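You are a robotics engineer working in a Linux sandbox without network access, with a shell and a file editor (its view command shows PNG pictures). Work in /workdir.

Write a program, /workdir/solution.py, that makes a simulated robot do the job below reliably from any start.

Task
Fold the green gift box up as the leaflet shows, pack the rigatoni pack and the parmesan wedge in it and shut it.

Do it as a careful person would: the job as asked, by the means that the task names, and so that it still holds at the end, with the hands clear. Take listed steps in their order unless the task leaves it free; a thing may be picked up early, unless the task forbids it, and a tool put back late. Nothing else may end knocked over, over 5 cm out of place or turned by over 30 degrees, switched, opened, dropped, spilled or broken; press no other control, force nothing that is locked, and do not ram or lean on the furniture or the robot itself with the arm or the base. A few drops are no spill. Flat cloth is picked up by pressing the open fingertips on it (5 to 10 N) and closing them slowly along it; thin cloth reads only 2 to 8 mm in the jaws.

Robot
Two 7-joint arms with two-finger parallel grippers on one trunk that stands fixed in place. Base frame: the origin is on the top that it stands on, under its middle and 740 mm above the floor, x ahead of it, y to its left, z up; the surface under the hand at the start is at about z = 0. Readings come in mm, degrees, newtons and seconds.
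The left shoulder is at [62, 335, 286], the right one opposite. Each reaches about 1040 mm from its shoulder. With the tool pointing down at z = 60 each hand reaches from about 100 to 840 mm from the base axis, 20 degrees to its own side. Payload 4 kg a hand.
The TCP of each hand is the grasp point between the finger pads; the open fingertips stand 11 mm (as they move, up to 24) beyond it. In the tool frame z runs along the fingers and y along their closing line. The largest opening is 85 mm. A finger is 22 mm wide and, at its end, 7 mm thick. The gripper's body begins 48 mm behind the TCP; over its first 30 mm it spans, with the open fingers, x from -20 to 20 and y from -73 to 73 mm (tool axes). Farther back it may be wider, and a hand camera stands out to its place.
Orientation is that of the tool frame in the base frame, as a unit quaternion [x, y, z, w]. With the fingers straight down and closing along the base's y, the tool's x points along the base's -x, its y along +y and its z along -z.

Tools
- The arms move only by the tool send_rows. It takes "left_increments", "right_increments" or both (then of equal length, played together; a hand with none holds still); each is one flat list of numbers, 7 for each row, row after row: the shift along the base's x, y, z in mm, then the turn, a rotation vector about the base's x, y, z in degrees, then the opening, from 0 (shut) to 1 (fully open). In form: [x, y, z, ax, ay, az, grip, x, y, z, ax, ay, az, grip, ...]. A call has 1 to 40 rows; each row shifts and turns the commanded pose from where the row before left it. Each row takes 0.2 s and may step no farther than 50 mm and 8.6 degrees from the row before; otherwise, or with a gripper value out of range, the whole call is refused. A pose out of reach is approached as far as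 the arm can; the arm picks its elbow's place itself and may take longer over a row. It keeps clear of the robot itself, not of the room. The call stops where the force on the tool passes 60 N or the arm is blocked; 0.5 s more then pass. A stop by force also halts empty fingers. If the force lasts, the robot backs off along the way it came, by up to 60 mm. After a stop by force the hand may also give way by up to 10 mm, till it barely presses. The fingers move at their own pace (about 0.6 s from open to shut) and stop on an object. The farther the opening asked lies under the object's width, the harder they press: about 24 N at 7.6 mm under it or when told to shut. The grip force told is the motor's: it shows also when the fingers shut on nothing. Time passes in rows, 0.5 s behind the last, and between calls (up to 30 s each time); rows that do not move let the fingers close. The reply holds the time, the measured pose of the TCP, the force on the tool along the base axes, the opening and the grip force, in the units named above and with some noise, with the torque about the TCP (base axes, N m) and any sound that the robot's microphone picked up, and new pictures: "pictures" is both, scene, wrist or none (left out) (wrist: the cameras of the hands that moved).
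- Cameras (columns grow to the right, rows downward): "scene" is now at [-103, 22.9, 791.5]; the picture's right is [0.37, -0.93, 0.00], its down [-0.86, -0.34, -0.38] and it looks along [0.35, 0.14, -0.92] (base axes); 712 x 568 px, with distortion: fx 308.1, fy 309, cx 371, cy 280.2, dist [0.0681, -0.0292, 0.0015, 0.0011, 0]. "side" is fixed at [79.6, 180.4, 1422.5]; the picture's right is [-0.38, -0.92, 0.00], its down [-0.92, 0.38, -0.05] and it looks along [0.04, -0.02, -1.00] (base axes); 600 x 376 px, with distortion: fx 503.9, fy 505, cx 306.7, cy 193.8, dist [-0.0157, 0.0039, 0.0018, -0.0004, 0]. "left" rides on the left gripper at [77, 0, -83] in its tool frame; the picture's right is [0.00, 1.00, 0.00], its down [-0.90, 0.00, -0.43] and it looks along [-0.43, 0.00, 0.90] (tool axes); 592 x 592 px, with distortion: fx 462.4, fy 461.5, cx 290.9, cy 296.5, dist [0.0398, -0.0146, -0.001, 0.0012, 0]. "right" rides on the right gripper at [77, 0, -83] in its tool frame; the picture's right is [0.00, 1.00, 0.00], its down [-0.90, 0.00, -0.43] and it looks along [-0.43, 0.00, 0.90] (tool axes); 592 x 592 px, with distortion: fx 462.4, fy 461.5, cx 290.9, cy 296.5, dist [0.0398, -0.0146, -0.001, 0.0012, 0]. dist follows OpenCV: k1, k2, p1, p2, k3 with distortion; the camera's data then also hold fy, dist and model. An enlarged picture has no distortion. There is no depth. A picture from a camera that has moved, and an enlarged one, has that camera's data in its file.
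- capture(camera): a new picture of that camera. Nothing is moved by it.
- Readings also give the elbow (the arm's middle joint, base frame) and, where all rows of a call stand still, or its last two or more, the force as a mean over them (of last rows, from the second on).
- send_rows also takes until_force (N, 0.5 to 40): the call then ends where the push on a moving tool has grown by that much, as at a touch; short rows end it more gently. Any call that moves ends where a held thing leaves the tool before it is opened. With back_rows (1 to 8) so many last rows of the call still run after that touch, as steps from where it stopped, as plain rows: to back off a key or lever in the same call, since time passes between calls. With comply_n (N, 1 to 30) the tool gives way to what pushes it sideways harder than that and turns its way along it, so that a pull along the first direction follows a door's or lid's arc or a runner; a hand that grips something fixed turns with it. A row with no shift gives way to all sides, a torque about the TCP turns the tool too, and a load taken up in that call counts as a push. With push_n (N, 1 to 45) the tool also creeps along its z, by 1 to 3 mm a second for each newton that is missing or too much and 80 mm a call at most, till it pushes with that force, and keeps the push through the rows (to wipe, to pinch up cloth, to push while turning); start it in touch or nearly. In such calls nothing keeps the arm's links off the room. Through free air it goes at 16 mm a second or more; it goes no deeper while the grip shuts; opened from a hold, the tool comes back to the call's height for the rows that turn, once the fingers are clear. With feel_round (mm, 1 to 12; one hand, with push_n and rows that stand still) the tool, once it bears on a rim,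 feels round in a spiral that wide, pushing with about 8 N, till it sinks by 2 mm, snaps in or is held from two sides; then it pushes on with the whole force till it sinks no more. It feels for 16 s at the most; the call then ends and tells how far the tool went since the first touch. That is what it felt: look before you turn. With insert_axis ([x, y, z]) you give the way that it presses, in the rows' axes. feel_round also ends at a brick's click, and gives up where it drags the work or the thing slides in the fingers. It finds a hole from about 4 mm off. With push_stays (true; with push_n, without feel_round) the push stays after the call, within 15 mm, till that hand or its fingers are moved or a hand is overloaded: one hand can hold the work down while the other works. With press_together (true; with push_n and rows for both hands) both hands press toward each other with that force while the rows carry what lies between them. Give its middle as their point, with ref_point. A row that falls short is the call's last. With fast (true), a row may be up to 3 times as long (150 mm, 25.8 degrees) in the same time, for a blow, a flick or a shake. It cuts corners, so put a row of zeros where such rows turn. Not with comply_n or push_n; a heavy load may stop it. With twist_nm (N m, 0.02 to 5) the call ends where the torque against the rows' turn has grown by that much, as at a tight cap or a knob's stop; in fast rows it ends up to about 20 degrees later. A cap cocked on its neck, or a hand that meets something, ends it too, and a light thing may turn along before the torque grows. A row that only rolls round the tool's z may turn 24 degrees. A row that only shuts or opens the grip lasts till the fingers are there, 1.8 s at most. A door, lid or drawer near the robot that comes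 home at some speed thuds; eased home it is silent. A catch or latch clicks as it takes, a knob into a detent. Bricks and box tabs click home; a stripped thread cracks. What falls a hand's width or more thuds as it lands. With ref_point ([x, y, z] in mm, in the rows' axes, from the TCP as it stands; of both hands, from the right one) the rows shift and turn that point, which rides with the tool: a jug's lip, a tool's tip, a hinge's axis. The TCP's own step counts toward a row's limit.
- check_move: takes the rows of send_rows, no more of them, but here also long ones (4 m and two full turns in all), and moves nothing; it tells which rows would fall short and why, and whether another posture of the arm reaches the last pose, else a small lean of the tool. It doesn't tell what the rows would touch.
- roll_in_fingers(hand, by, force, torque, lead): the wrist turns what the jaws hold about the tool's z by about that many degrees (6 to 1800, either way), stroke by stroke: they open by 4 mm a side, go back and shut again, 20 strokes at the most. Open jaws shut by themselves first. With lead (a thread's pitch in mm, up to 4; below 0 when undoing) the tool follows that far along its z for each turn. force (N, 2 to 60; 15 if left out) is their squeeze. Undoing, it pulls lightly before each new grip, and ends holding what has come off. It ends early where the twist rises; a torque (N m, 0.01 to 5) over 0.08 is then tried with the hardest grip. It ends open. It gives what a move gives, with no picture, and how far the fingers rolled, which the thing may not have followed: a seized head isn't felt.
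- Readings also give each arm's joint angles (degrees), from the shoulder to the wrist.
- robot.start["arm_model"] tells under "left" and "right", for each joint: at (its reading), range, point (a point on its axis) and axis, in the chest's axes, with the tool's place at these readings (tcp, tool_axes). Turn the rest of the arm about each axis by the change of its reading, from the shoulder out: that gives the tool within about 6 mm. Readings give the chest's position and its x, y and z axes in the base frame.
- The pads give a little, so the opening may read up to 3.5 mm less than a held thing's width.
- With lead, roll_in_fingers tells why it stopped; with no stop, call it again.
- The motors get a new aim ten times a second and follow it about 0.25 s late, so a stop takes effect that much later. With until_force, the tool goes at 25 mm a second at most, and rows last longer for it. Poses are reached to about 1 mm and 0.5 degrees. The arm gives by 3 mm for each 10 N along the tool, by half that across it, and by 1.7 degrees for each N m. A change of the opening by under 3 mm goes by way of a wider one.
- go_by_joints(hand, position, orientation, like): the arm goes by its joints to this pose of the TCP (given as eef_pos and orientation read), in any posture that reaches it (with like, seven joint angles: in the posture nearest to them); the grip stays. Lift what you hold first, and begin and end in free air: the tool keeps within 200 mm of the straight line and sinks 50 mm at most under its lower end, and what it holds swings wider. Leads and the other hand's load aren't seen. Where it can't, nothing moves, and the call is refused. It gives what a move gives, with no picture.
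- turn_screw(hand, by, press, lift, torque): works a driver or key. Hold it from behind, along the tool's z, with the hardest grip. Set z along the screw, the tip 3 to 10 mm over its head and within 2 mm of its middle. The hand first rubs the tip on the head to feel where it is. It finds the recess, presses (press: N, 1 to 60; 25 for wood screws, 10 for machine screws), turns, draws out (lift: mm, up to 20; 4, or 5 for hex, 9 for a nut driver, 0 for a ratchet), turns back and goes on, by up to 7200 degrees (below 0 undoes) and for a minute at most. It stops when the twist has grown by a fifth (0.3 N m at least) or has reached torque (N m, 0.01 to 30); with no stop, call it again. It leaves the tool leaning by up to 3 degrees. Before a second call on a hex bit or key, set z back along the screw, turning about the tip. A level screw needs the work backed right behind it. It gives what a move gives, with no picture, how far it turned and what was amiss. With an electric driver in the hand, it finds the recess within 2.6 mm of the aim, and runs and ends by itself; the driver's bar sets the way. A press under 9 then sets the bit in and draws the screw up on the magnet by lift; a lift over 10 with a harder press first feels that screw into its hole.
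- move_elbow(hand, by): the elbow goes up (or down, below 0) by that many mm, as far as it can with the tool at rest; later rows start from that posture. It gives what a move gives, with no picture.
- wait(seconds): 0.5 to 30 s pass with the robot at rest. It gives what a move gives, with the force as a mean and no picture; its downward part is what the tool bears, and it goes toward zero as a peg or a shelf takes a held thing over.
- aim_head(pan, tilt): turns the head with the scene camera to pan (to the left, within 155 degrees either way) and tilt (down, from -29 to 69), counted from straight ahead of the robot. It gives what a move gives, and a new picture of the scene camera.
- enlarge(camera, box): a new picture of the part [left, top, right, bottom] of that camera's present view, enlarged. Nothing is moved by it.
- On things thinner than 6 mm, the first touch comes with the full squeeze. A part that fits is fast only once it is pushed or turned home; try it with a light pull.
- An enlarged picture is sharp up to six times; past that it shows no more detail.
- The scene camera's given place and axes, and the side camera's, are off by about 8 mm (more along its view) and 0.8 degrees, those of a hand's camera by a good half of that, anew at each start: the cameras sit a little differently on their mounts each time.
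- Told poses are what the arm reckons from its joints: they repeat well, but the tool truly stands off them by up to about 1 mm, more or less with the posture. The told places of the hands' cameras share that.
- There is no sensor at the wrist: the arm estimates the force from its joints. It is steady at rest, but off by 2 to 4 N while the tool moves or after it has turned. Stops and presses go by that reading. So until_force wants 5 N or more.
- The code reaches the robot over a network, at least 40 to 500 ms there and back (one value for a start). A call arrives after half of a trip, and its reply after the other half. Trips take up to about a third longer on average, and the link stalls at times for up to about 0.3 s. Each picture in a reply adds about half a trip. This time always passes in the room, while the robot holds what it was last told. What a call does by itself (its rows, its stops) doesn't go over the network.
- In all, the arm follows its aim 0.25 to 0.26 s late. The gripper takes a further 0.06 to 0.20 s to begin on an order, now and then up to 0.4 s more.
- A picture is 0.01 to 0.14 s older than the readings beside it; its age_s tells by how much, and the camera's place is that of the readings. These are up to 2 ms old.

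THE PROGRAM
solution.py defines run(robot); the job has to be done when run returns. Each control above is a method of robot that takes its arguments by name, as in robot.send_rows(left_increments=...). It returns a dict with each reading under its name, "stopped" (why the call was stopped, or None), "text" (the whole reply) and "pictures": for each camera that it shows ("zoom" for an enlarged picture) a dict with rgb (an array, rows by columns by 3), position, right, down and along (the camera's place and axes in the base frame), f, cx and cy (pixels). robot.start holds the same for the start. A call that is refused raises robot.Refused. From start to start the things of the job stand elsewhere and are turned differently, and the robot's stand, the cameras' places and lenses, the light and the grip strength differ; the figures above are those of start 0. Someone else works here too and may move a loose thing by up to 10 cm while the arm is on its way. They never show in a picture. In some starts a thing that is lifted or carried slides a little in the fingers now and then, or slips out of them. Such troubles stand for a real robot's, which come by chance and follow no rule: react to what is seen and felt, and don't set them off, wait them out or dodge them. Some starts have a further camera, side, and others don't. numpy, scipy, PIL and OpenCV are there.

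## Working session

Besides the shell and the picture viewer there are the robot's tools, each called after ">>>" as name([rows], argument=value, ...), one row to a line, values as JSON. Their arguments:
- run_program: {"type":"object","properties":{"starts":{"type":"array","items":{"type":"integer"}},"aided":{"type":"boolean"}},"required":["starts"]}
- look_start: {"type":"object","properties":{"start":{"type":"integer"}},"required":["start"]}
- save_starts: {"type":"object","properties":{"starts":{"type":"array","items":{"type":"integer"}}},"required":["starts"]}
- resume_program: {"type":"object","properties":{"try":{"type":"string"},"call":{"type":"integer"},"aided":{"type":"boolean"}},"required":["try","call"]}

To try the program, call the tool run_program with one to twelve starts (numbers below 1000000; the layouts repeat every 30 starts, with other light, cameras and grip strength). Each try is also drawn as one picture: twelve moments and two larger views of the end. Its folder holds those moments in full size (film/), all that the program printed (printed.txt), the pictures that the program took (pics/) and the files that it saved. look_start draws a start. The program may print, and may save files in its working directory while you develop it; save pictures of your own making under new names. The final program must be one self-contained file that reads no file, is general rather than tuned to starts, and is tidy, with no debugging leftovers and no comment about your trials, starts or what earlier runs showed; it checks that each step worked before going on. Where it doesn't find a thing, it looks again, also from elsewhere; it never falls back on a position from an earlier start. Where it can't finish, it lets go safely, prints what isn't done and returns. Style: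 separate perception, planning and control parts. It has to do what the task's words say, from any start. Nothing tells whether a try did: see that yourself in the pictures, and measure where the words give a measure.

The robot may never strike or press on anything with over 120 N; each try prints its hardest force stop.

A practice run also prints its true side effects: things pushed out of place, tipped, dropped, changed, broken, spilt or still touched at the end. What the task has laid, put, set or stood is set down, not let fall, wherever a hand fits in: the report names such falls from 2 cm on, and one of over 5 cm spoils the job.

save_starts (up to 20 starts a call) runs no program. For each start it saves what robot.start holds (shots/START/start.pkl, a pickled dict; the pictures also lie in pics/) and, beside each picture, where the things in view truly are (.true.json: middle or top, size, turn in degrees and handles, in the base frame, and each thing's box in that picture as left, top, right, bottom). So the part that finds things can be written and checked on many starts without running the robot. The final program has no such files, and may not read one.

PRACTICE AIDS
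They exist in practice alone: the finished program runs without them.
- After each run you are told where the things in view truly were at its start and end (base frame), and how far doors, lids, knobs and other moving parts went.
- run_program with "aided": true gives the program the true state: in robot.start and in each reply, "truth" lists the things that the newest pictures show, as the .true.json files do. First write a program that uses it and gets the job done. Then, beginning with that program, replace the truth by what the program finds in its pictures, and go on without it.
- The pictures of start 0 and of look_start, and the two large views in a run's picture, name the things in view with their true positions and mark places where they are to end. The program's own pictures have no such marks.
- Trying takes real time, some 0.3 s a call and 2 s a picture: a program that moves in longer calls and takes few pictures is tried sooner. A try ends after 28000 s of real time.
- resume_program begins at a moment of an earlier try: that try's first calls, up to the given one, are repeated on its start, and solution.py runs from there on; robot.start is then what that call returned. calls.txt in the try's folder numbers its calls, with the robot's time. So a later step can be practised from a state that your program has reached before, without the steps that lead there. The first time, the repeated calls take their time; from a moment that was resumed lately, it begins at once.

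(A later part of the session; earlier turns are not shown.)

```bash
cd /workdir; cat src/job.py dev/truth.py dev/mk.sh dev/lib.py dev/dry.py
```

```text
# ---------------------------------------------------------------------------------------------
# The job: stages, each of which looks, acts and checks
# ---------------------------------------------------------------------------------------------
def both(panel, angle):
    return {f"{name} {panel}": angle for name in HAND.values()}


class Job:
    def __init__(self, robot):
        self.hands, self.eyes = Hands(robot), Eyes(robot)
        self.box = self.view = self.foot = None
        self.worker = LEFT

    def stages(self):
        """(what it does, the method, its arguments), in the leaflet's order."""
        yield "find the blank", self.survey
        for side, food in zip((LEFT, RIGHT), FOODS):
            yield f"put the {food.name} aside", self.park, side, food
        yield "slide the blank to the middle", self.place_blank
        yield "fold the back wall", self.back_wall
        yield "fold the front wall", self.front_wall
        for side in (-self.worker, self.worker):
            yield f"fold the {HAND[side]} ears", self.ears, side
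        for side in (self.worker, -self.worker):
            yield f"roll the {HAND[side]} wall", self.side_wall, side
        for side, food in zip((LEFT, RIGHT), FOODS):
            yield f"pack the {food.name}", self.pack, side, food
        for side in (RIGHT, LEFT):
            yield f"fold the {HAND[side]} wing", self.wing, side
        yield "shut the lid", self.shut

    def look(self, expected=None, creases=()):
        self.box, self.view = self.eyes.box(self.box.folded(expected or {}), creases)

    def step_back_and_look(self, expected=None, creases=()):
        stand_by(self.hands, {LEFT: None, RIGHT: None})
        self.look(expected, creases)

    def survey(self):
        stand_aside(self.hands)
        view = self.eyes.view("scene")
        self.box, self.view = self.eyes.box(search_box(view, Box(200.0, 0.0, 0.0), np.arange(-180.0, 180.0, 4.0)))
        self.foot = self.eyes.leaflet_foot(self.box)

    def find(self, side, food):
        """Looks for food on the table with the head, then with the hands' cameras from several places."""
        stand_aside(self.hands)
        cameras = HAND[side], "scene", HAND[-side]
        spot = self.eyes.food(food, cameras)
        for x, y, facing in ((260.0, 300.0, -60.0), (360.0, 180.0, 0.0), (300.0, 220.0, -120.0)):
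            if spot:
                break
            self.hands.move({side: hand_pose(x, side * y, 250.0, facing=side * facing, gap=FULL_GAP) for side in HAND})
            spot = self.eyes.food(food, cameras)
            stand_aside(self.hands)
        if not spot:
            raise Trouble(f"the {food.name} is not to be seen")
        return spot

    def fetch(self, side, food, spot, goals, most_lean):
        """Closes in on the food, looking again on the way, and carries it to one of the goals. Returns the last pose."""
        backs, facing = [130.0, 45.0], None
        for _ in range(7):
            path = plan_carry(side, food, spot, goals, most_lean, self.foot, facing)
            if path is None:
                break
            if abs(path[0][5] - self.hands.aim[side][5]) > 20.0:
                backs = [130.0, 45.0]
            if not backs:
                carry_food(self.hands, side, food, path)
                return path[-1]
            come_over(self.hands, side, withdrawn(with_gap(path[0], FULL_GAP), backs.pop(0)))
            seen, facing = self.eyes.food(food, [HAND[side]], near=spot), path[0][5]
            if not seen:
                break
            if seen.distance(spot) > 25.0:
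                backs = [130.0, 45.0]
            spot = seen
        raise Trouble(f"the {food.name} could not be closed in on")

    def beside_box(self, side, box):
        return [Frame(*box.placed([1.0, side * 185.0]), box.yaw + 90.0)]

    def packable(self, side, food, spot):
        goals = self.beside_box(side, Frame(self.station_x(85.0), 0.0, 0.0))
        return plan_carry(side, food, spot, goals, 20.0, self.foot) is not None

    def park(self, side, food):
        for _ in range(4):
            spot = self.find(side, food)
            if not in_the_way(food, spot) and self.packable(side, food, spot):
                return
            pose = self.fetch(side, food, spot, parking_spots(side, self.foot), 40.0)
            set_down(self.hands, side, pose, FULL_GAP)
        raise Trouble(f"the {food.name} is still in the way")

    def station_x(self, room):
        """Where the box stands for a step that needs so much room between its middle and the leaflet."""
        return min(300.0, self.foot - room)

    def place_blank(self):
        """Slides the blank to the middle, with room for a hand between its tuck flap and the leaflet."""
        for _ in range(9):
            stand_aside(self.hands)
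            self.look()
            shift = blank_shift(self.box, self.foot)
            if -8.0 < shift[0] < 16.0 and abs(shift[1]) < 22.0:
                break
            shift *= min(1.0, 100.0 / np.linalg.norm(shift))
            drag_blank(self.hands, self.box, shift)
            self.box = self.box.moved_to(self.box.x + shift[0], self.box.y + shift[1], self.box.yaw)
        else:
            raise Trouble("the blank does not follow the fingers")
        views = []
        for poses in calibration_poses(self.box):
            self.hands.move(poses)
            views += [self.eyes.view(name) for name in HAND.values()]
        stand_aside(self.hands)
        self.box = self.eyes.calibrate(self.box, views)
        self.foot = self.eyes.leaflet_foot(self.box)
        self.worker = LEFT if self.box.yaw > 0.0 else RIGHT

    def back_wall(self):
        side = self.worker
        stand_up_tuck(self.hands, self.box, side)
        self.box = self.box.moved_to(min(self.foot, 430.0) - 255.0, side * 85.0, 0.0)
        self.hands.move({side: lid_pose(self.box, side, 0, 1)}, step=10, turn=2)
        self.look({"tuck": 90.0})
        fold_back(self.hands, self.box, side)
        self.box = self.box.moved_to(self.station_x(85.0), side * 55.0, 0.0)
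        carry_by_lid(self.hands, self.box, side)
        self.step_back_and_look({"back": 84.0, "lid": -21.0, "tuck": 4.0} | both("back ear", -19.0), ("back", "lid", "tuck"))

    def front_wall(self):
        fold_front(self.hands, self.box, self.worker)
        self.step_back_and_look({"front": 87.0} | both("front ear", -13.0), ("front", "back", "lid"))

    def bring(self, x, y):
        """Slides the box by its front wall to this place, square to the robot."""
        for _ in range(3):
            if abs(self.box.x - x) < 8.0 and abs(self.box.y - y) < 12.0 and abs(self.box.yaw) < 3.5:
                return
            goal = self.box.moved_to(x, y, 0.0)
            shift_by_front(self.hands, self.box, goal, LEFT if y > self.box.y else RIGHT)
            self.box = goal
            self.step_back_and_look(creases=("front", "back", "lid"))
        raise Trouble("the box does not follow the fingers")

    def ears(self, side):
        hands = self.hands
        self.bring(self.station_x(100.0), -side * 55.0)
        stand_by(hands, {side: -180.0, -side: -180.0})
        hold_down(hands, -side, self.box.pose(0.0, -side * HALF_WIDTH, 0.0, facing=side * 180.0, gap=FULL_GAP), 9.0)
        self.look()
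        for wall in (-1, 1):
            fold_ear(hands, self.box, side, wall)
        if side == self.worker:
            for wall in (-1, 1):
                stand_wall_upright(hands, self.box, side, wall)
        hands.move({-side: at_height(hands.aim[-side], 100.0)})
        self.step_back_and_look({f"{HAND[side]} {ear}": 87.0 for ear in ("front ear", "back ear")}, ("front", "back", "lid"))

    def side_wall(self, side):
        hands, name = self.hands, HAND[side]
        self.bring(self.station_x(70.0), -side * 60.0)
        stand_by(hands, {side: -90.0, -side: 90.0})
        hold_down(hands, -side, self.box.pose(-2.0, -side * 42.0, 0.0, lean_v=-side * 10.0, facing=-side * 90.0, gap=10.0), 9.0)
        self.look()
        clicks = roll_side(hands, self.box, side)
        hands.move({-side: at_height(hands.aim[-side], 110.0)})
        if not clicks:
            raise Trouble("the tabs did not click home")
        self.step_back_and_look({f"{name} outer": 90.0, f"{name} strip": 86.0, f"{name} inner": 94.0}, ("front", "back", "lid"))

    def pack(self, side, food):
        self.bring(self.station_x(85.0), 0.0)
        spot = self.find(side, food)
        self.fetch(side, food, spot, self.beside_box(side, self.box), 20.0)
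        self.look()
        lower_into_box(self.hands, side, food, self.box)
        self.step_back_and_look(creases=("lid",))

    def wing(self, side):
        stand_by(self.hands, {-side: 90.0, side: -180.0})
        pinch_tuck(self.hands, self.box, -side, 90.0)
        self.look({"lid": 90.0 - self.box.folds["back"]})
        fold_wing(self.hands, self.box, side)
        let_go_of_tuck(self.hands, -side)
        self.step_back_and_look({f"{HAND[side]} wing": 97.0, "lid": -18.0}, ("lid", "tuck"))

    def shut(self):
        hands, side = self.hands, RIGHT
        self.bring(self.station_x(85.0), 0.0)
        stand_by(hands, {side: -90.0, -side: 90.0})
        hold_wall_top(hands, self.box, -side)
        self.look(creases=("lid",))
        pinch_tuck(hands, self.box, side, -90.0)
        crease_tuck(hands, self.box, side)
        stand_by(hands, {side: None})
        self.look({"lid": -18.0, "tuck": 56.0}, ("lid", "tuck"))
        close_lid(hands, self.box, side)
        hands.move({-side: withdrawn(hands.aim[-side], 100.0)})
        self.step_back_and_look({"lid": 90.0, "tuck": 90.0})




# ---- dev only
np.set_printoptions(precision=1, suppress=True, linewidth=200)
TN = {"front wall": "front", "back wall": "back", "lid": "lid", "tuck flap": "tuck"}
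for _n in ("left", "right"):
    TN.update({f"{_n} front ear": f"{_n} front ear", f"{_n} back ear": f"{_n} back ear", f"{_n} lid wing": f"{_n} wing",
               f"{_n} outer wall": f"{_n} outer", f"{_n} wall top": f"{_n} strip", f"{_n} inner wall": f"{_n} inner"})
SHORT = {"front": "F", "back": "B", "lid": "L", "tuck": "T"}
for _n in ("left", "right"):
    SHORT.update({f"{_n} front ear": _n[0] + "Ef", f"{_n} back ear": _n[0] + "Eb", f"{_n} wing": _n[0] + "W",
                  f"{_n} outer": _n[0] + "O", f"{_n} strip": _n[0] + "S", f"{_n} inner": _n[0] + "I"})
PIV = {"front": (-HALF_DEPTH, 0), "back": (HALF_DEPTH, 0), "lid": (LID_HINGE, 0), "tuck": (TUCK_HINGE, 0)}
for _s, _n in HAND.items():
    PIV.update({f"{_n} outer": (0, _s * HALF_WIDTH), f"{_n} strip": (0, _s * (HALF_WIDTH + WALL)), f"{_n} inner": (0, _s * INNER_HINGE)})
KNOWN = {}
SHOWN = {}


def log(*a):
    with open('log.txt', 'a') as f: print(*a, file=f)


def true_things(reply):
    return {t["name"]: t for t in reply.get("truth", [])}


def true_box(reply):
    T = true_things(reply)
    folds = {TN[k[15:]]: t["now"] for k, t in T.items() if k[15:] in TN}
    KNOWN.update(folds)
    b = T["green gift box"]
    box = Box(b["centre"][0], b["centre"][1], wrapped(b["yaw"] + 90), dict(KNOWN))
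    P = [((0, 0), b["centre"][:2])]
    for k, t in T.items():
        n = TN.get(k[15:])
        if n in PIV and (CREASES[n][0] == 'floor' or (CREASES[n][0] in folds and CREASES[CREASES[n][0]][0] == 'floor')): P.append((box.spot(n, *PIV[n])[:2], t["pivot"][:2]))
    a, w = np.array([p[0] for p in P], float), np.array([p[1] for p in P], float)
    if len(P) >= 3 and np.ptp(a, axis=0).max() > 100:
        a0, w0 = a - a.mean(0), w - w.mean(0)
        yaw = np.degrees(np.arctan2((a0[:, 0] * w0[:, 1] - a0[:, 1] * w0[:, 0]).sum(), (a0 * w0).sum()))
        c = w.mean(0) - np.array([[cosd(yaw), -sind(yaw)], [sind(yaw), cosd(yaw)]]) @ a.mean(0)
        box = box.moved_to(*c, yaw)
    box.tilt = b["tilt"]
    return box


def show(h, tag="", sides=(LEFT, RIGHT), q=False):
    o = f"{tag} t={h.reply['time']:.0f}"
    for s in sides:
        o += f" |{HAND[s][0]} e={(h.measured(s) - h.aim[s])[:3]} F={h.force(s).round().astype(int)} w={h.read(s, 'grip_width')}"
        if q: o += f" q={h.read(s, 'joint angles').round().astype(int)}"
    if "green gift box" in true_things(h.reply):
        b = true_box(h.reply)
        o += f" | {b.x:.1f},{b.y:.1f},{b.yaw:.1f},t{b.tilt} " + " ".join(f"{SHORT[k]}{v:.0f}" for k, v in b.folds.items() if abs(v - SHOWN.get(k, 0)) >= 1.5)
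        SHOWN.update({k: v for k, v in b.folds.items() if abs(v - SHOWN.get(k, 0)) >= 1.5})
    ex = [l for l in h.reply["text"].split("\n") if l and not l.startswith(("time", "left_", "right_", "chest", "head pan", "left joints allow", "right joints allow"))]
    log(o, *([ex] if ex else []))



import pickle, traceback
LOOKS = []


class Spy:
    """Passes calls on, counts them and keeps the last reply."""
    def __init__(s, robot): s.robot, s.start, s.Refused, s.n, s.last = robot, robot.start, robot.Refused, 0, robot.start
    def __getattr__(s, name):
        def call(**k):
            s.n += 1; s.last = getattr(s.robot, name)(**k); return s.last
        return call


def save_look(kind, pictures, **k):
    for c, p in pictures: p['jpg'] = cv2.imencode('.png', p['rgb'])[1]
    pickle.dump(dict(kind=kind, pictures=[(c, {a: b for a, b in p.items() if a != 'rgb'}) for c, p in pictures], **k), open(f'look{len(LOOKS):02d}.pkl', 'wb')); LOOKS.append(kind)


class DevEyes(Eyes):
    cheat = True
    def box(s, guess, creases=(), turns=40.0):
        view = s.close_up(guess); r = s.robot.last
        if 'truth' not in r: return Eyes.box(s, guess, creases, turns)
        t = true_box(r); b, share = fit_box([view], guess, s.reaches, creases)
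        log('  LOOK', len(LOOKS), 'call', s.robot.n, 'true %.1f %.1f %.1f' % (t.x, t.y, t.yaw), 'err %.1f %.1f %.1f share %.2f' % (b.x - t.x, b.y - t.y, b.yaw - t.yaw, share), *(f'{SHORT[c]} {b.folds[c]:.0f}/{t.folds[c]:.0f}' for c in creases))
        save_look('box', [('scene', dict(r['pictures']['zoom']))], guess=(guess.x, guess.y, guess.yaw, guess.folds), true=(t.x, t.y, t.yaw, t.folds), errors=dict(s.errors), creases=creases, truth=r['truth'])
        if s.cheat: return Box(t.x, t.y, t.yaw, t.folds), view
        return (b, view) if share > 0.45 else Eyes.box(s, guess, creases, turns)
    def calibrate(s, box, views):
        b = Eyes.calibrate(s, box, views)
        if 'truth' not in s.robot.last: return b
        t = true_box(s.robot.last); log('  CALIB err %.1f %.1f %.1f' % (b.x - t.x, b.y - t.y, b.yaw - t.yaw), *s.errors.values())
        return t if s.cheat else b
    def leaflet_foot(s, box):
        f = Eyes.leaflet_foot(s, box); t = true_things(s.robot.last).get('leaflet')
        if t: log('  FOOT %.0f true %.0f y %.0f yaw %.0f' % (f, t['centre'][0] - 96.5, t['centre'][1], wrapped(t['yaw'] + 90)))
        return f
    def food(s, food, cameras, near=None):
        f = Eyes.food(s, food, cameras, near); t = true_things(s.robot.last).get(food.name)
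        log('  FOOD', food.name, cameras, f and np.array([f.x, f.y, f.yaw]), t and f and (Frame(*t['centre'][:2], t['yaw']).local([f.x, f.y]), round(wrapped(2 * (f.yaw - t['yaw'])) / 2)))
        return f


def dev_run(robot, cheat=True, first=0, last=99, setup=None):
    global Eyes
    robot = Spy(robot); DevEyes.cheat = cheat
    job = Job.__new__(Job); job.hands, job.eyes = Hands(robot), DevEyes(robot); job.box = job.view = job.foot = None; job.worker = LEFT
    if setup: setup(job)
    for i, (name, method, *args) in enumerate(job.stages()):
        if not first <= i <= last: continue
        log('==', i, name, 'call', robot.n)
        try: method(*args)
        except Exception as e:
            log('FAILED', repr(e) if isinstance(e, Trouble) else traceback.format_exc()); print('FAILED', i, name, 'call', robot.n, repr(e)[:200]); return
    print('done', robot.n)
#!/bin/bash
cd /workdir; cat src/head.py src/control.py src/model.py src/sight.py src/plan.py src/steps.py src/job.py dev/truth.py - > solution.py; python3 -c "import ast;ast.parse(open('solution.py').read())"; python3 -m pyflakes solution.py 2>/dev/null
import numpy as np, cv2, pickle, sys, glob, os
G={}; exec(compile(''.join(open(f'/workdir/src/{n}.py').read() for n in ('head','control','model','sight','plan') if os.path.exists(f'/workdir/src/{n}.py')),'all','exec'),G)
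globals().update({k:v for k,v in G.items() if not k.startswith('__')})
np.set_printoptions(precision=2,suppress=True,linewidth=200)
def overlay(view,rgb,box,reach=3,sc=1):
    im=cv2.resize(np.ascontiguousarray(rgb[...,::-1]),None,fx=sc,fy=sc,interpolation=cv2.INTER_CUBIC); im=(255*(im/255.)**0.7).astype(np.uint8)
    for f in view.faces(box).values(): cv2.polylines(im,[np.round(((view.project(f)+.5)*sc-.5)*8).astype(np.int32)],True,(255,0,255),1,cv2.LINE_AA,3)
    o=Outline(view,box,reach); m=o.misses(box.frames())
    for p,e in zip(o.seen,m): cv2.circle(im,tuple(np.round(((p+.5)*sc-.5)*8).astype(int)),12,(0,255,255) if abs(e)<1.2 else (0,0,255),-1,cv2.LINE_AA,3)
    return im
def load_look(run,i):
    d=pickle.load(open(f'/workdir/runs/{run}/look{i:02d}.pkl','rb')); c,p=d['pictures'][0]; p['rgb']=cv2.imdecode(p['jpg'],1)
    d['rgb']=p['rgb']; d['view']=View(c,p,d['errors']); d['T']=Box(*d['true']); d['G']=Box(*d['guess']); return d
def tiles(ims,cols,out='/tmp/m.png',w=440):
    ims=[cv2.resize(i,(w,int(w*.9)),interpolation=cv2.INTER_AREA) for i in ims]; ims+=[ims[0]*0]*(-len(ims)%cols)
    cv2.imwrite(out,np.vstack([np.hstack(ims[i:i+cols]) for i in range(0,len(ims),cols)]))
"""Offline dry run: python3 dev/dry.py  (runs solution.py against a kinematic stand-in)"""
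import sys, runpy, numpy as np
sys.path.insert(0, '/workdir/dev')
from kin import fk, ik, AM
from scipy.spatial.transform import Rotation as Rot
def reach(g): return np.sqrt(57.15**2-(g/2-5.3)**2)-33.2
def spheres(g):
    S=[]; r=reach(g); h=g/2
    for sy in (1,-1):
        for x in (-7.7,0,7.7):
            S+= [(x,sy*(h+3.3),r-3.3,3.3)]
        for x in (-4,4):
            for s in (14,23,32): S+=[(x,sy*(h+7.2),r-s,7.3)]
        a=np.array([h+20,r-47]); b=np.array([47+h*0.1,-62])
        for t in (0,.33,.66,1):
            p=a+(b-a)*t; S+=[(0,sy*p[0],p[1],14)]
        S+=[(0,sy*22,-68,20)]
    S+=[(0,0,-68,20),(0,0,-112,40),(0,0,-140,41),(0,0,-175,45),(0,0,-210,45),(0,0,-245,45),(0,0,-278,45)]
    S+=[(77,0,-92,16),(70,0,-112,16),(50,0,-125,14)]
    S+=[(52,y,-170,18) for y in (-28,0,28)]
    return np.array(S,float)
def body(hand,q,p,R,g):
    S=spheres(g); W=np.c_[S[:,:3]@R.T+p,S[:,3]]
    _,_,P,Ax=fk(hand,q)
    arm=[(*(P[5]+Ax[5]*d),42) for d in (-25,25)]
    for a,b,r in ((P[3],P[5],44),(P[1],P[3],48)):
        arm+=[(*(a+(b-a)*t),r) for t in np.linspace(0,1,10)]
    return np.vstack([W,arm]),len(W)
def boxdist(P,lo,hi):
    d=np.maximum(lo-P,P-hi); return np.linalg.norm(np.maximum(d,0),axis=1)+np.minimum(d.max(1),0)
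def post(S):
    r=np.hypot(S[:,0],S[:,1])
    foot=np.hypot(np.maximum(r-50,0),np.maximum(S[:,2]-95,0))
    return (np.minimum.reduce([r-25,foot,boxdist(S[:,:3],np.array([-30,-22,95]),np.array([52,22,135]))])-S[:,3]).min()
def leaflet(S,foot):
    d=S[:,[0,2]]-[foot,0]; w=np.array([np.sin(np.radians(27)),np.cos(np.radians(27))]); t=np.clip(d@w,0,297)
    return (np.linalg.norm(d-t[:,None]*w,axis=1)-S[:,3]).min()
def carddist(S,box,G,skip):
    import cv2
    out={}
    for n,M in box.frames().items():
        if any(k in n for k in skip): continue
        L=(S[:,:3]-M[:3,3])@M[:3,:3]; poly=G['OUTLINES'][n].astype(np.float32)
        d=np.array([max(0,-cv2.pointPolygonTest(poly,(float(a),float(b)),True)) for a,b in L[:,:2]])
        out[n]=(np.hypot(d,np.maximum(np.abs(L[:,2]-1.5)-1.5,0))-S[:,3]).min()
    return out
class Dry:
    class Refused(Exception): pass
    def __init__(s,G,foot,quiet=False):
        s.G=G; s.foot=foot; s.p={}; s.R={}; s.g={}; s.q={}; s.t=0; s.n=0; s.log=[]; s.card=None
        for side,h in G['HAND'].items():
            pose=G["station"](side,90.); s.p[h]=G['tcp_of'](pose); s.R[h]=G['tool_axes'](pose); s.g[h]=85.
            s.q[h]=ik(h,[26.0, -1.0, 0.0, 124.0, 0.0, 57.0, -116.0],s.p[h],s.R[h],60)[0]
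        s.start=s.reply(); s.reset()
    def reset(s): s.m=dict(hands=999,post=999,leaf=999,table=999); s.j={h:[0,0,0,0] for h in s.p}
    def report(s,tag):
        o=(' '.join(f'{k} {v:.0f}' for k,v in s.m.items() if v<25)+' '+' '.join(f'{h[0]}:J4 {j[0]:.0f} J6 {j[1]:.0f} J7 {j[2]:.0f}'+(f' MISS {j[3]:.0f}' if j[3]>1 else '') for h,j in s.j.items() if j[0]>138 or j[1]>105 or j[2]>150 or j[3]>1)); s.reset()
        if o.strip(): print(f'  [{tag}]',o)
    def reply(s):
        r=dict(time=s.t,stopped=None,text='',pictures={'scene':None})
        for h in s.p:
            r.update({h+'_eef_pos':s.p[h].tolist(),h+'_orientation':Rot.from_matrix(s.R[h]).as_quat().tolist(),h+'_contact_force':[0,0,0],h+'_grip_width':round(s.g[h],1),h+'_joint angles':s.q[h].tolist()})
        return r
    def check(s):
        B={h:body(h,s.q[h],s.p[h],s.R[h],s.g[h]) for h in s.p}
        a,b=B['left'][0],B['right'][0]
        s.m['hands']=min(s.m['hands'],(np.linalg.norm(a[:,None,:3]-b[None,:,:3],axis=2)-a[:,None,3]-b[None,:,3]).min())
        for h,(S,n) in B.items():
            s.m['post']=min(s.m['post'],post(S)); s.m['leaf']=min(s.m['leaf'],leaflet(S,s.foot))
            if s.G['EXPECT'][1] is not None and h in s.moving:
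                for k,d in carddist(S[:n],s.G['EXPECT'][0],s.G,s.G['EXPECT'][1]).items():
                    if d<8: k=h[0]+'>'+s.G['SHORT'].get(k,k); s.m[k]=min(s.m.get(k,99),d)
            big=S[S[:,3]>10]; s.m['table']=min(s.m['table'],(big[:,2]-big[:,3]).min()+15)
    def send_rows(s,**k):
        rows={h:np.reshape(k[h+'_increments'],(-1,7)) for h in s.p if h+'_increments' in k}
        s.moving=list(rows)
        for i in range(len(next(iter(rows.values())))):
            for h,r in rows.items():
                r=r[i]; assert np.linalg.norm(r[:3])<=50 and np.linalg.norm(r[3:6])<=8.6,r
                s.p[h]=s.p[h]+r[:3]; s.R[h]=Rot.from_rotvec(r[3:6],degrees=True).as_matrix()@s.R[h]; s.g[h]=r[6]*85
                s.q[h],e,ea,_=ik(h,s.q[h],s.p[h],s.R[h],12); q=s.q[h]
                s.j[h]=np.maximum(s.j[h],[abs(q[3]),abs(q[5]),abs(q[6]),e+ea*3])
            s.check(); s.t+=.2
        s.t+=.6; return s.reply()
    def wait(s,seconds): s.t+=seconds; return s.reply()
    def move_elbow(s,hand,by):
        for _ in range(60):
            q=s.q[hand]; _,_,P,Ax=fk(hand,q); tp=s.p[hand]
            J=np.vstack([np.cross(Ax,tp-P).T/300,Ax.T]); n=np.linalg.svd(J)[2][-1]
            c=[ik(hand,q+d*n,tp,s.R[hand],5) for d in (-3,0,3)]
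            s.q[hand]=max(c,key=lambda r:r[3][3][2]-100*r[1])[0]
        return s.reply()
    def capture(s,**k): return s.reply()
    def aim_head(s,**k): return s.reply()
    def go_by_joints(s,hand,position,orientation,like):
        s.p[hand]=np.array(position); s.R[hand]=Rot.from_quat(orientation).as_matrix(); s.q[hand]=ik(hand,like,s.p[hand],s.R[hand],60)[0]; return s.reply()
if __name__=='__main__':
    import re
    src=re.sub(r'if .*:  # dry','if True:',open('/workdir/solution.py').read()).replace('raise Trouble(','_ = Trouble(')
    G={}; exec(compile(src,'solution.py','exec'),G); G['ARGS']=[float(a) for a in sys.argv[2:]]
    foot=float(sys.argv[1]) if len(sys.argv)>1 else 424.5
    robot=Dry(G,foot); G['DRY']=robot; G['FOOT']=foot
    G['show']=lambda h,tag='',*a,**k: robot.report(tag); G['snap']=lambda *a,**k:None
    G['true_box']=lambda reply: G['EXPECT'][0]
    G['run'](robot); print('time',round(robot.t))
```

```bash
cd /workdir; ls runs | tail -12; cut -c1-230 runs/050_start14/log.txt
```

```text
045_start4
046_start4
047_start4
048_start0
048_start18
048_start24
048_start7
049_start22
049_start8
050_start14
050_start21
050_start8
== 0 find the blank call 1
  LOOK 0 call 8 true 101.9 166.5 -35.7 err -5.0 8.3 -0.7 share 0.79
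  FOOT 400 true 410 y 81 yaw 7
== 1 put the rigatoni pack aside call 9
  FOOD rigatoni pack ('left', 'scene', 'right') [321.5 339.2 -60.4] (array([-6.7, -0. ]), 8)
  FOOD rigatoni pack ['left'] [325.4 335.  -67.1] (array([-1.3,  2. ]), 1)
  FOOD rigatoni pack ['left'] [325.  334.4 -67. ] (array([-0.9,  1.5]), 1)
grip rigatoni pack t=46 |l e=[0.6 0.6 4.1] F=[ 0 -1  1] w=54.1 q=[  3  30   6 140 -18  10  87] | 101.9,166.5,-35.7,t0 
carried t=51 |l e=[ 0.6 -0.1  4.7] F=[-1 -2 -2] w=54.1 q=[ 16  28  26 141 -42  18  48] | 101.9,166.5,-35.7,t0 
  FOOD rigatoni pack ('left', 'scene', 'right') [319.5 351.2   0.2] (array([-2.5,  3.2]), 0)
== 2 put the parmesan wedge aside call 29
  FOOD parmesan wedge ('right', 'scene', 'left') [ 227.6 -129.3  168.3] (array([-7.,  7.]), -9)
  FOOD parmesan wedge ['right'] [ 231.8 -122.8  176.7] (array([-10.8,   0.3]), 0)
  FOOD parmesan wedge ['right'] [ 231.9 -122.8  176.8] (array([-10.9,   0.2]), 0)
grip parmesan wedge t=76 |r e=[ 0.2 -0.2  1.1] F=[ 1 -2 -1] w=35.5 q=[ 39  32  -8 136   2  15 -51] | 101.9,166.7,-35.9,t0 
carried t=80 |r e=[ 0.1 -0.4  1.3] F=[ 1  1 -2] w=35.5 q=[-13  29  -7 135   7  21 -20] | 101.9,166.5,-35.7,t0 
  FOOD parmesan wedge ('right', 'scene', 'left') [ 319.8 -356.9  159.9] (array([-10.6,   0.3]), 0)
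== 3 slide the blank to the middle call 46
  LOOK 1 call 49 true 101.9 166.5 -35.7 err -4.9 8.3 -0.7 share 0.79
dragged [-11.9 -99.3] t=112 |r e=[0.1 5.9 5.4] F=[-1  5 13] w=51.2 q=[ 47  33 -13 139  40  10 -98] | 95.8,90.0,-38.7,t0 
  LOOK 2 call 60 true 96.1 89.1 -38.7 err -5.9 7.3 -0.7 share 0.94
  CALIB err -0.9 0.7 -0.1 [-0.5  0.2  0.5  8.6 -1.9  2.2] [ 0.3  0.2  0.   0.2  1.7 -7.5] [-0.3 -0.3  0.1  0.8 -0.9 -5.1]
  FOOT 402 true 410 y 81 yaw 7
== 4 fold the back wall call 76
hold t=167 |l e=[ 0.7  1.  15. ] F=[-4  3 41] w=0.0 q=[ 25  40 -22 127 -27  16 -67] | 96.1,89.0,-38.7,t0 
tuck table 0.2 felt 57.1 held True t=175 |r e=[ 3.9 -3.4  1.2] F=[13 -9  1] w=85.2 | 96.3,89.1,-38.7,t0 T32
let go t=178 |r e=[-0.3 -0.3 -0.2] F=[ 4 -2  2] w=85.2 | 96.3,89.1,-38.7,t0 T14
again t=182 |r e=[1.1 0.3 0.3] F=[ 7 -4  0] w=16.0 | 96.3,89.1,-38.7,t0 T92
tuck up t=186 |r e=[-0.9 -0.2  0.2] F=[ 4 -2  0] w=15.1 | 96.3,89.1,-38.7,t0 T57
pinched t=192 |l e=[ 0.8  0.9 15. ] F=[-5  3 41] w=0.0 |r e=[ 0.4 -0.8  0.1] F=[ 3 -2  1] w=2.7 | 96.4,89.0,-38.7,t0 T90
  LOOK 3 call 96 true 147.8 -83.6 -0.1 err -0.7 -0.2 -0.1 share 0.84
up t=207 |r e=[ 1.7 -1.   2.9] F=[ 6 -6  5] w=3.2 | 145.8,-84.3,-0.4,t0 B71 L12 T6
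open t=209 |r e=[0.8 0.1 0.6] F=[ 5 -2  0] w=55.9 | 145.6,-84.4,-0.5,t0 B74 L7 T11
down t=210 |r e=[ 1.1 -0.6  1.7] F=[ 4 -4  5] w=56.4 | 145.7,-84.4,-0.4,t0 L10 T17
deep t=212 |r e=[-0.3 -0.  -0.6] F=[ 0 -1 -1] w=3.6 | 147.0,-84.5,-0.1,t0 B71 L15 T6
(105, -20, 10) t=214 |r e=[3.8 0.4 0.6] F=[ 7 -1 -1] w=4.1 | 139.9,-83.1,-2.0,t0 B93 L-7 T-6
(136, -40, -5) t=216 |r e=[1.4 1.  6.1] F=[ 2 -1 12] w=3.6 | 139.9,-83.1,-2.0,t0 B122 L-24 T-2
(150, -48, -10) t=217 |r e=[0.6 1.5 7.2] F=[-1 -2 16] w=3.2 | 139.9,-83.0,-2.0,t0 B138 L-36 lEb-2 rEb-2
(158, -52, -13) t=218 |r e=[-0.6  2.  10.7] F=[-2 -2 26] w=3.6 | 139.9,-83.0,-2.0,t0 B142 lEb-9 rEb-9
held t=234 |r e=[-0.4  1.7  6.6] F=[-1 -1 15] w=3.2 | 140.1,-83.0,-1.9,t0 B148 L-43 lEb-28 rEb-28
carried t=243 |r e=[0.3 0.4 0.6] F=[ 3 -2  1] w=2.7 | 303.7,-56.3,0.1,t2 B92 L-16 T1 lEb-13 rEb-13
  LOOK 4 call 113 true 303.0 -56.3 0.1 err 0.0 -0.4 -0.4 share 0.88 B 88/85 L -26/-18 T 9/7
== 5 fold the front wall call 113
hold t=272 |l e=[ 0.   0.1 15.5] F=[-7  8 36] w=0.0 q=[ 19  44 -31 129 -21  -9 151] | 303.1,-56.2,-0.1,t0 B85 L-18 T7
front table 0.1 felt 61.5 held True t=276 |r e=[-4.9 -2.  -0.3] F=[-6 -4  0] w=85.2 | 305.3,-57.0,0.9,t0 F29
let go t=280 |r e=[ 0.5 -0.4  0.2] F=[ 6 -2  0] w=85.2 | 305.8,-57.4,0.7,t0 F12
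again t=284 |r e=[-0.7  0.4  0.4] F=[3 0 0] w=14.8 | 306.3,-58.0,1.2,t0 F87
130 t=286 |r e=[-0.8 -0.6  1.1] F=[ 3 -2  4] w=14.5 | 306.6,-58.0,1.2,t0 F124
140 t=287 |r e=[-0.2 -0.4  1.6] F=[ 3 -2  5] w=14.8 | 306.6,-58.0,1.2,t0 F134
148 t=288 |r e=[-1.2 -0.9  3.6] F=[ 1 -2 11] w=14.8 | 306.6,-58.0,1.2,t0 F140 lEf-8 rEf-8
156 t=289 |r e=[-1.8 -1.3  6.1] F=[-1 -3 16] w=14.8 | 306.8,-58.0,1.3,t0 F145 lEf-20 rEf-20
held t=304 |r e=[-0.4 -0.5  4.6] F=[ 2 -3 13] w=14.8 | 307.0,-58.0,1.2,t0 F147 lEf-29 rEf-29
  LOOK 5 call 135 true 306.1 -55.8 1.4 err -0.3 -0.2 -0.3 share 0.97 F 84/88 B 84/84 L -21/-19
== 6 fold the left ears call 135
hold t=319 |r e=[ 0.4 -0.1 11.3] F=[ 2 -6 31] w=85.7 q=[ 37  35   0 132   0  12 144] | 306.0,-55.9,1.4,t0 F88 B83 lEf-14 rEf-14
  LOOK 6 call 141 true 306.0 -55.9 1.4 err 0.1 -0.2 -0.2 share 0.67
ear 152 t=327 |l e=[0.4 0.  0.3] F=[0 4 1] w=0.0 | 306.1,-56.0,1.3,t0 lEf148
ear free t=339 |l e=[ 0.3 -0.5 -0.3] F=[-1  1  1] w=0.0 | 306.1,-55.6,1.3,t0 F81 lEf87
ear 152 t=346 |l e=[ 0.4 -0.9 -0.2] F=[-1  3  2] w=0.0 | 306.1,-55.6,1.3,t0 lEb148
ear free t=358 |l e=[-0.2 -0.6 -0.9] F=[-1  1  1] w=0.0 | 306.1,-55.6,1.3,t0 B78 lEb88
  LOOK 7 call 154 true 306.1 -55.8 1.4 err -0.2 -0.1 -0.3 share 0.96 F 82/81 B 79/78 L -22/-19
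== 7 fold the right ears call 154
  LOOK 8 call 162 true 300.2 55.9 0.4 err -0.2 0.7 -0.4 share 0.92 F 83/81 B 79/78 L -23/-20
hold t=388 |l e=[-0.1 -0.7 12.6] F=[-4  4 38] w=85.7 q=[ 37  35   0 134   1  11 141] | 299.8,55.9,0.1,t0 F88
  LOOK 9 call 168 true 299.8 55.9 0.1 err 0.4 0.5 -0.2 share 0.72
ear 152 t=395 |r e=[-0.3  0.9  0.7] F=[ 7 -4  0] w=0.0 | 299.9,56.0,0.1,t0 rEf147
ear free t=407 |r e=[-0.   0.5  0.9] F=[ 5 -2  0] w=0.0 | 300.0,56.0,0.0,t0 F81 rEf87
ear 152 t=415 |r e=[-0.   0.   0.2] F=[ 4 -4  1] w=0.0 | 304.0,61.0,2.3,t0 B85 rEb135
ear free t=427 |r e=[ 0.4 -0.6  0.2] F=[ 4 -3  0] w=0.0 | 304.0,61.0,2.3,t0 B78 rEb79
pulled t=431 |r e=[-3.8  2.9  4.5] F=[-4  0 10] w=3.2 | 303.9,60.6,2.3,t0 F93
pulled t=437 |r e=[0.4 4.2 0. ] F=[8 3 1] w=3.2 | 303.0,59.4,1.9,t0 F88 B92 rEb91
  LOOK 10 call 188 true 302.9 59.3 1.8 err 0.1 0.4 -0.3 share 0.90 F 119/88 B 86/85 L -22/-20
== 8 roll the right wall call 188
hold t=467 |l e=[ 1.  -0.3 13. ] F=[-6  2 38] w=24.0 q=[  28   34  -10  135  -18    6 -110] | 303.0,59.1,1.9,t0 B85 L-20 rEb79
  LOOK 11 call 194 true 303.0 59.1 1.9 err 0.2 0.4 -0.4 share 0.77
inner table -0.2 felt 64.8 held True t=474 |r e=[-0.1 -3.8  0.5] F=[ 4 -9  0] w=10.4 | 303.0,59.1,1.9,t0 rS16 rI16
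I free t=478 |r e=[ 0.4 -0.7  0.2] F=[ 2  0 -1] w=10.4 q=[ 30  22   0 133  -2  25  63] | 302.9,59.1,1.8,t0 rS5 rI24
over t=487 |r e=[ 0.1 -0.1  0.2] F=[ 6 -4  2] w=46.1 | 303.1,58.9,1.8,t0 B81 rEf90 rEb90 rO90 rS19 rI62
astride t=496 |r e=[-3.9 -1.6  1.1] F=[-2 -8  3] w=10.9 q=[ 46  49 -42 132  96  63  14] | 304.8,58.5,0.3,t0 rS56 rI121
press 7 t=499 |r e=[-1.3 -0.3  6.8] F=[ -1 -10  21] w=10.4 | 304.0,59.9,0.7,t0 rS66 rI113
press 3 t=500 |r e=[-1.3 -0.4 10. ] F=[-2 -9 31] w=10.4 | 304.0,60.0,0.7,t0 rS71 rI109
press -1 t=501 |r e=[-1.2 -0.3 13.5] F=[ -2 -10  38] w=10.4 | 304.0,60.0,0.7,t0 rS75 rI104
press -4 t=502 |r e=[-1.5 -0.2 15.7] F=[ -2 -11  43] w=10.4 | 304.0,60.0,0.7,t0 rS80 rI100 ['heard: click, click']
  LOOK 12 call 214 true 304.0 60.0 0.8 err -1.0 0.2 -0.5 share 0.85 F 71/88 B 83/83 L -22/-20
== 9 roll the left wall call 214
  LOOK 13 call 222 true 300.0 -60.0 0.0 err -0.4 -1.0 -0.0 share 0.98 F 86/90 B 84/83 L -23/-21
hold t=549 |r e=[ 0.6 -0.1 12.8] F=[-2 -4 35] w=10.0 q=[  26   34  -13  135   -6    6 -120] | 300.0,-60.1,0.0,t0 B83 rS75 rI104
  LOOK 14 call 228 true 300.0 -60.1 0.0 err -0.0 -1.0 0.1 share 0.78
inner table 0.9 felt 64.2 held True t=557 |l e=[-0.6  3.3  0.5] F=[-2  7 -1] w=9.2 | 300.0,-60.1,0.0,t0 lS17 lI16
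I free t=562 |l e=[-0.1  0.5 -0.4] F=[0 0 0] w=9.2 q=[ 36  21   6 135  -8  24  66] | 299.9,-60.1,0.0,t0 lS8 lI21
over t=571 |l e=[1.  0.8 0.6] F=[-1  2  3] w=46.8 | 300.3,-60.0,0.3,t0 lEf90 lO90 lS26 lI57
astride t=580 |l e=[-1.   0.4  1.2] F=[-2  4  5] w=11.2 q=[ 50  48 -38 131  94  61  13] | 302.0,-58.6,1.3,t0 lEb90 lS56 lI121
press 7 t=582 |l e=[1.2 1.1 7.8] F=[-2  7 20] w=9.5 | 302.0,-58.6,1.3,t0 lS80 lI100 ['heard: click, click']
  LOOK 15 call 245 true 302.0 -58.8 1.3 err -0.4 -0.4 -0.3 share 0.84 F 85/90 B 84/83 L -23/-21
== 10 pack the rigatoni pack call 245
  LOOK 16 call 253 true 300.4 0.6 0.3 err 0.1 -0.3 -0.3 share 0.97 F 79/90 B 84/83 L -22/-21
  FOOD rigatoni pack ('left', 'scene', 'right') [322.8 350.4   0.9] (array([0.8, 2.4]), 1)
  FOOD rigatoni pack ['left'] [320.6 349.6   0.5] (array([-1.4,  1.6]), 1)
  FOOD rigatoni pack ['left'] [319.5 349.8   1.3] (array([-2.5,  1.8]), 1)
grip rigatoni pack t=624 |l e=[ 0.1 -0.3  3.9] F=[-1  0  0] w=54.4 q=[  0  30   6 141 -18  10  22] | 300.4,0.6,0.3,t0 lS77 lI102
carried t=630 |l e=[-0.7  0.1  4.1] F=[0 0 0] w=54.4 q=[ 60  32  39 138 -51  25 -67] | 300.1,0.7,0.2,t0 
  LOOK 17 call 268 true 300.1 0.7 0.2 err 0.3 -0.3 -0.2 share 0.97
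in t=636 |l e=[-0.   0.5  3.2] F=[1 0 2] w=54.4 q=[  84   41   46  114  -43   43 -103] | 300.3,0.6,0.4,t0 
  LOOK 18 call 275 true 300.4 0.6 0.3 err -0.1 -0.3 -0.3 share 0.97 L -21/-21
== 11 pack the parmesan wedge call 275
  FOOD parmesan wedge ('right', 'scene', 'left') [ 320.4 -356.9  159.9] (array([-11.1,   0.1]), 0)
  FOOD parmesan wedge ['right'] [ 320.3 -356.5  159.6] (array([-10.9,  -0.2]), 0)
  FOOD parmesan wedge ['right'] [ 319.7 -356.9  159.6] (array([-10.5,   0.3]), 0)
grip parmesan wedge t=658 |r e=[0.4 0.5 1.4] F=[ 0 -2  1] w=35.2 q=[ -2  30   5 141 -18   9   4] | 300.4,0.6,0.3,t0 
carried t=662 |r e=[0.9 0.5 0.7] F=[ 2 -2  0] w=35.2 q=[ 55  31  32 137 -46  22 -72] | 300.0,0.5,0.6,t0 
  LOOK 19 call 288 true 300.0 0.5 0.6 err 0.4 -0.1 -0.6 share 0.97
in t=668 |r e=[0.5 0.4 0.6] F=[0 1 0] w=35.2 q=[  81   39   41  113  -38   42 -107] | 300.3,0.6,0.4,t0 
  LOOK 20 call 295 true 300.4 0.6 0.3 err -0.6 -0.4 -0.3 share 0.97 L -22/-21
== 12 fold the right wing call 295
upright t=702 |l e=[2.7 0.6 3.4] F=[2 0 6] w=2.7 q=[  43   19    3  105   -7   52 -126] | 289.0,2.0,0.0,t0 B90 L-12 T12
  LOOK 21 call 302 true 289.0 2.0 0.0 err -0.6 -0.3 0.1 share 0.70
80 t=707 |l e=[0.7 0.7 2.8] F=[0 2 6] w=3.2 |r e=[ 0.7 -0.9  0.2] F=[ 5 -4  0] w=0.0 | 286.0,2.0,-0.0,t0 L-15 rW82
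162 t=709 |l e=[1.2 1.  2.3] F=[0 1 5] w=2.7 |r e=[ 0.5 -0.5 -0.4] F=[ 0 -2 -1] w=0.0 | 285.2,1.3,1.0,t0 T14 rW146
wing free t=723 |l e=[ 0.8 -0.1  2.4] F=[2 0 5] w=2.7 |r e=[ 0.7 -0.6  0.2] F=[2 0 1] w=0.0 | 286.0,1.0,1.0,t0 rW87
  LOOK 22 call 310 true 285.6 0.6 0.3 err -1.0 -0.3 0.0 share 0.89 L -16/-15 T 11/15
== 13 fold the left wing call 310
upright t=763 |r e=[2.3 0.  5.7] F=[ 4 -1  9] w=3.2 q=[  36   17   -8  107   -3   51 -132] | 276.9,0.2,0.8,t0 L-7 T6
  LOOK 23 call 317 true 276.9 0.2 0.8 err -0.6 -0.5 -0.8 share 0.68
80 t=768 |l e=[-0.5  0.2 -0.5] F=[1 2 1] w=0.0 |r e=[2.2 0.1 5.7] F=[ 2 -2  8] w=2.7 | 276.6,0.4,0.9,t0 lW82
162 t=770 |l e=[-0.3 -0.2 -0.6] F=[-2  2  1] w=0.0 |r e=[2.7 0.3 5.4] F=[ 3 -2  8] w=3.2 | 276.6,0.4,0.9,t0 lW151
wing free t=783 |l e=[ 0.4 -0.3 -0.2] F=[0 2 0] w=0.0 |r e=[2.5 0.5 5.4] F=[ 4 -1  8] w=2.7 | 276.0,0.5,0.6,t0 lW90
  LOOK 24 call 325 true 276.0 0.6 0.6 err -0.3 -0.1 -0.1 share 0.90 L -13/-7 T -2/8
== 14 shut the lid call 325
  LOOK 25 call 333 true 299.4 -0.4 0.3 err -0.0 -0.3 -0.2 share 0.89 F 79/90 B 96/91 L -23/-7
wall top t=825 |l e=[ 1.4  0.  13.8] F=[-4  4 33] w=72.1 q=[ 20  25 -13 136 -38  14 -86] | 299.1,-0.4,0.2,t0 L-16 T8
  LOOK 26 call 338 true 299.1 -0.4 0.2 err -0.4 -0.6 -0.0 share 0.80 L -16/-16
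upright t=832 |r e=[2.4 0.3 5. ] F=[ 2 -2  9] w=2.7 q=[ 36  18  -7 106  -3  52  49] | 299.8,-0.6,0.5,t0 L-2 T1
crease (-22, -25) t=833 |l e=[ 1.9 -0.3 13.8] F=[-4  5 38] w=72.4 |r e=[-0.2  0.6  0.8] F=[-3  0  2] w=3.2 | 300.0,-0.6,0.6,t0 L-26 T49
crease (-46, -55) t=837 |l e=[ 1.9 -0.4 13.8] F=[-4  5 37] w=72.4 |r e=[ 0.9 -0.2  2.4] F=[-1 -3  6] w=3.6 | 299.8,-0.7,0.4,t0 L-48 T103
creased t=846 |r e=[-0.1 -0.5 -0.1] F=[-1  0  0] w=63.9 q=[146  37 105 131 -26  29  62] | 299.9,-1.0,-0.0,t0 L-20 T52
  LOOK 27 call 348 true 299.9 -1.0 -0.0 err -0.9 -0.5 -0.2 share 0.87 L -31/-20 T 74/52
hook (10, 6) t=852 |l e=[ 1.9 -0.6 13.8] F=[-3  3 36] w=72.4 |r e=[ 0.1 -0.1  0.4] F=[ 3  0 -2] w=85.2 | 299.9,-1.0,-0.0,t0 L9 T54
hook (25, 14) t=853 |l e=[ 1.5 -0.6 13.7] F=[-5  4 36] w=72.4 |r e=[1.8 0.  0.9] F=[4 0 0] w=85.2 | 299.8,-1.0,-0.1,t0 L22 T41
hook (40, 22) t=854 |l e=[ 1.9 -0.7 13.7] F=[-4  3 35] w=72.4 |r e=[ 0.6 -0.5  0.9] F=[5 0 1] w=85.2 | 299.8,-1.0,-0.1,t0 L37 T42
corner (43, 52, 18, 42, 8) t=855 |r e=[0.1 0.2 0.6] F=[0 1 2] w=59.2 | 299.8,-1.0,-0.1,t0 L40 T44
FAILED Trouble('right hand out of reach, approached as far as the arm can: row 4 (row 4: joint 1 at its end (1 is at the shoulder); short by 3.0 mm and 3.0 degrees)')
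```

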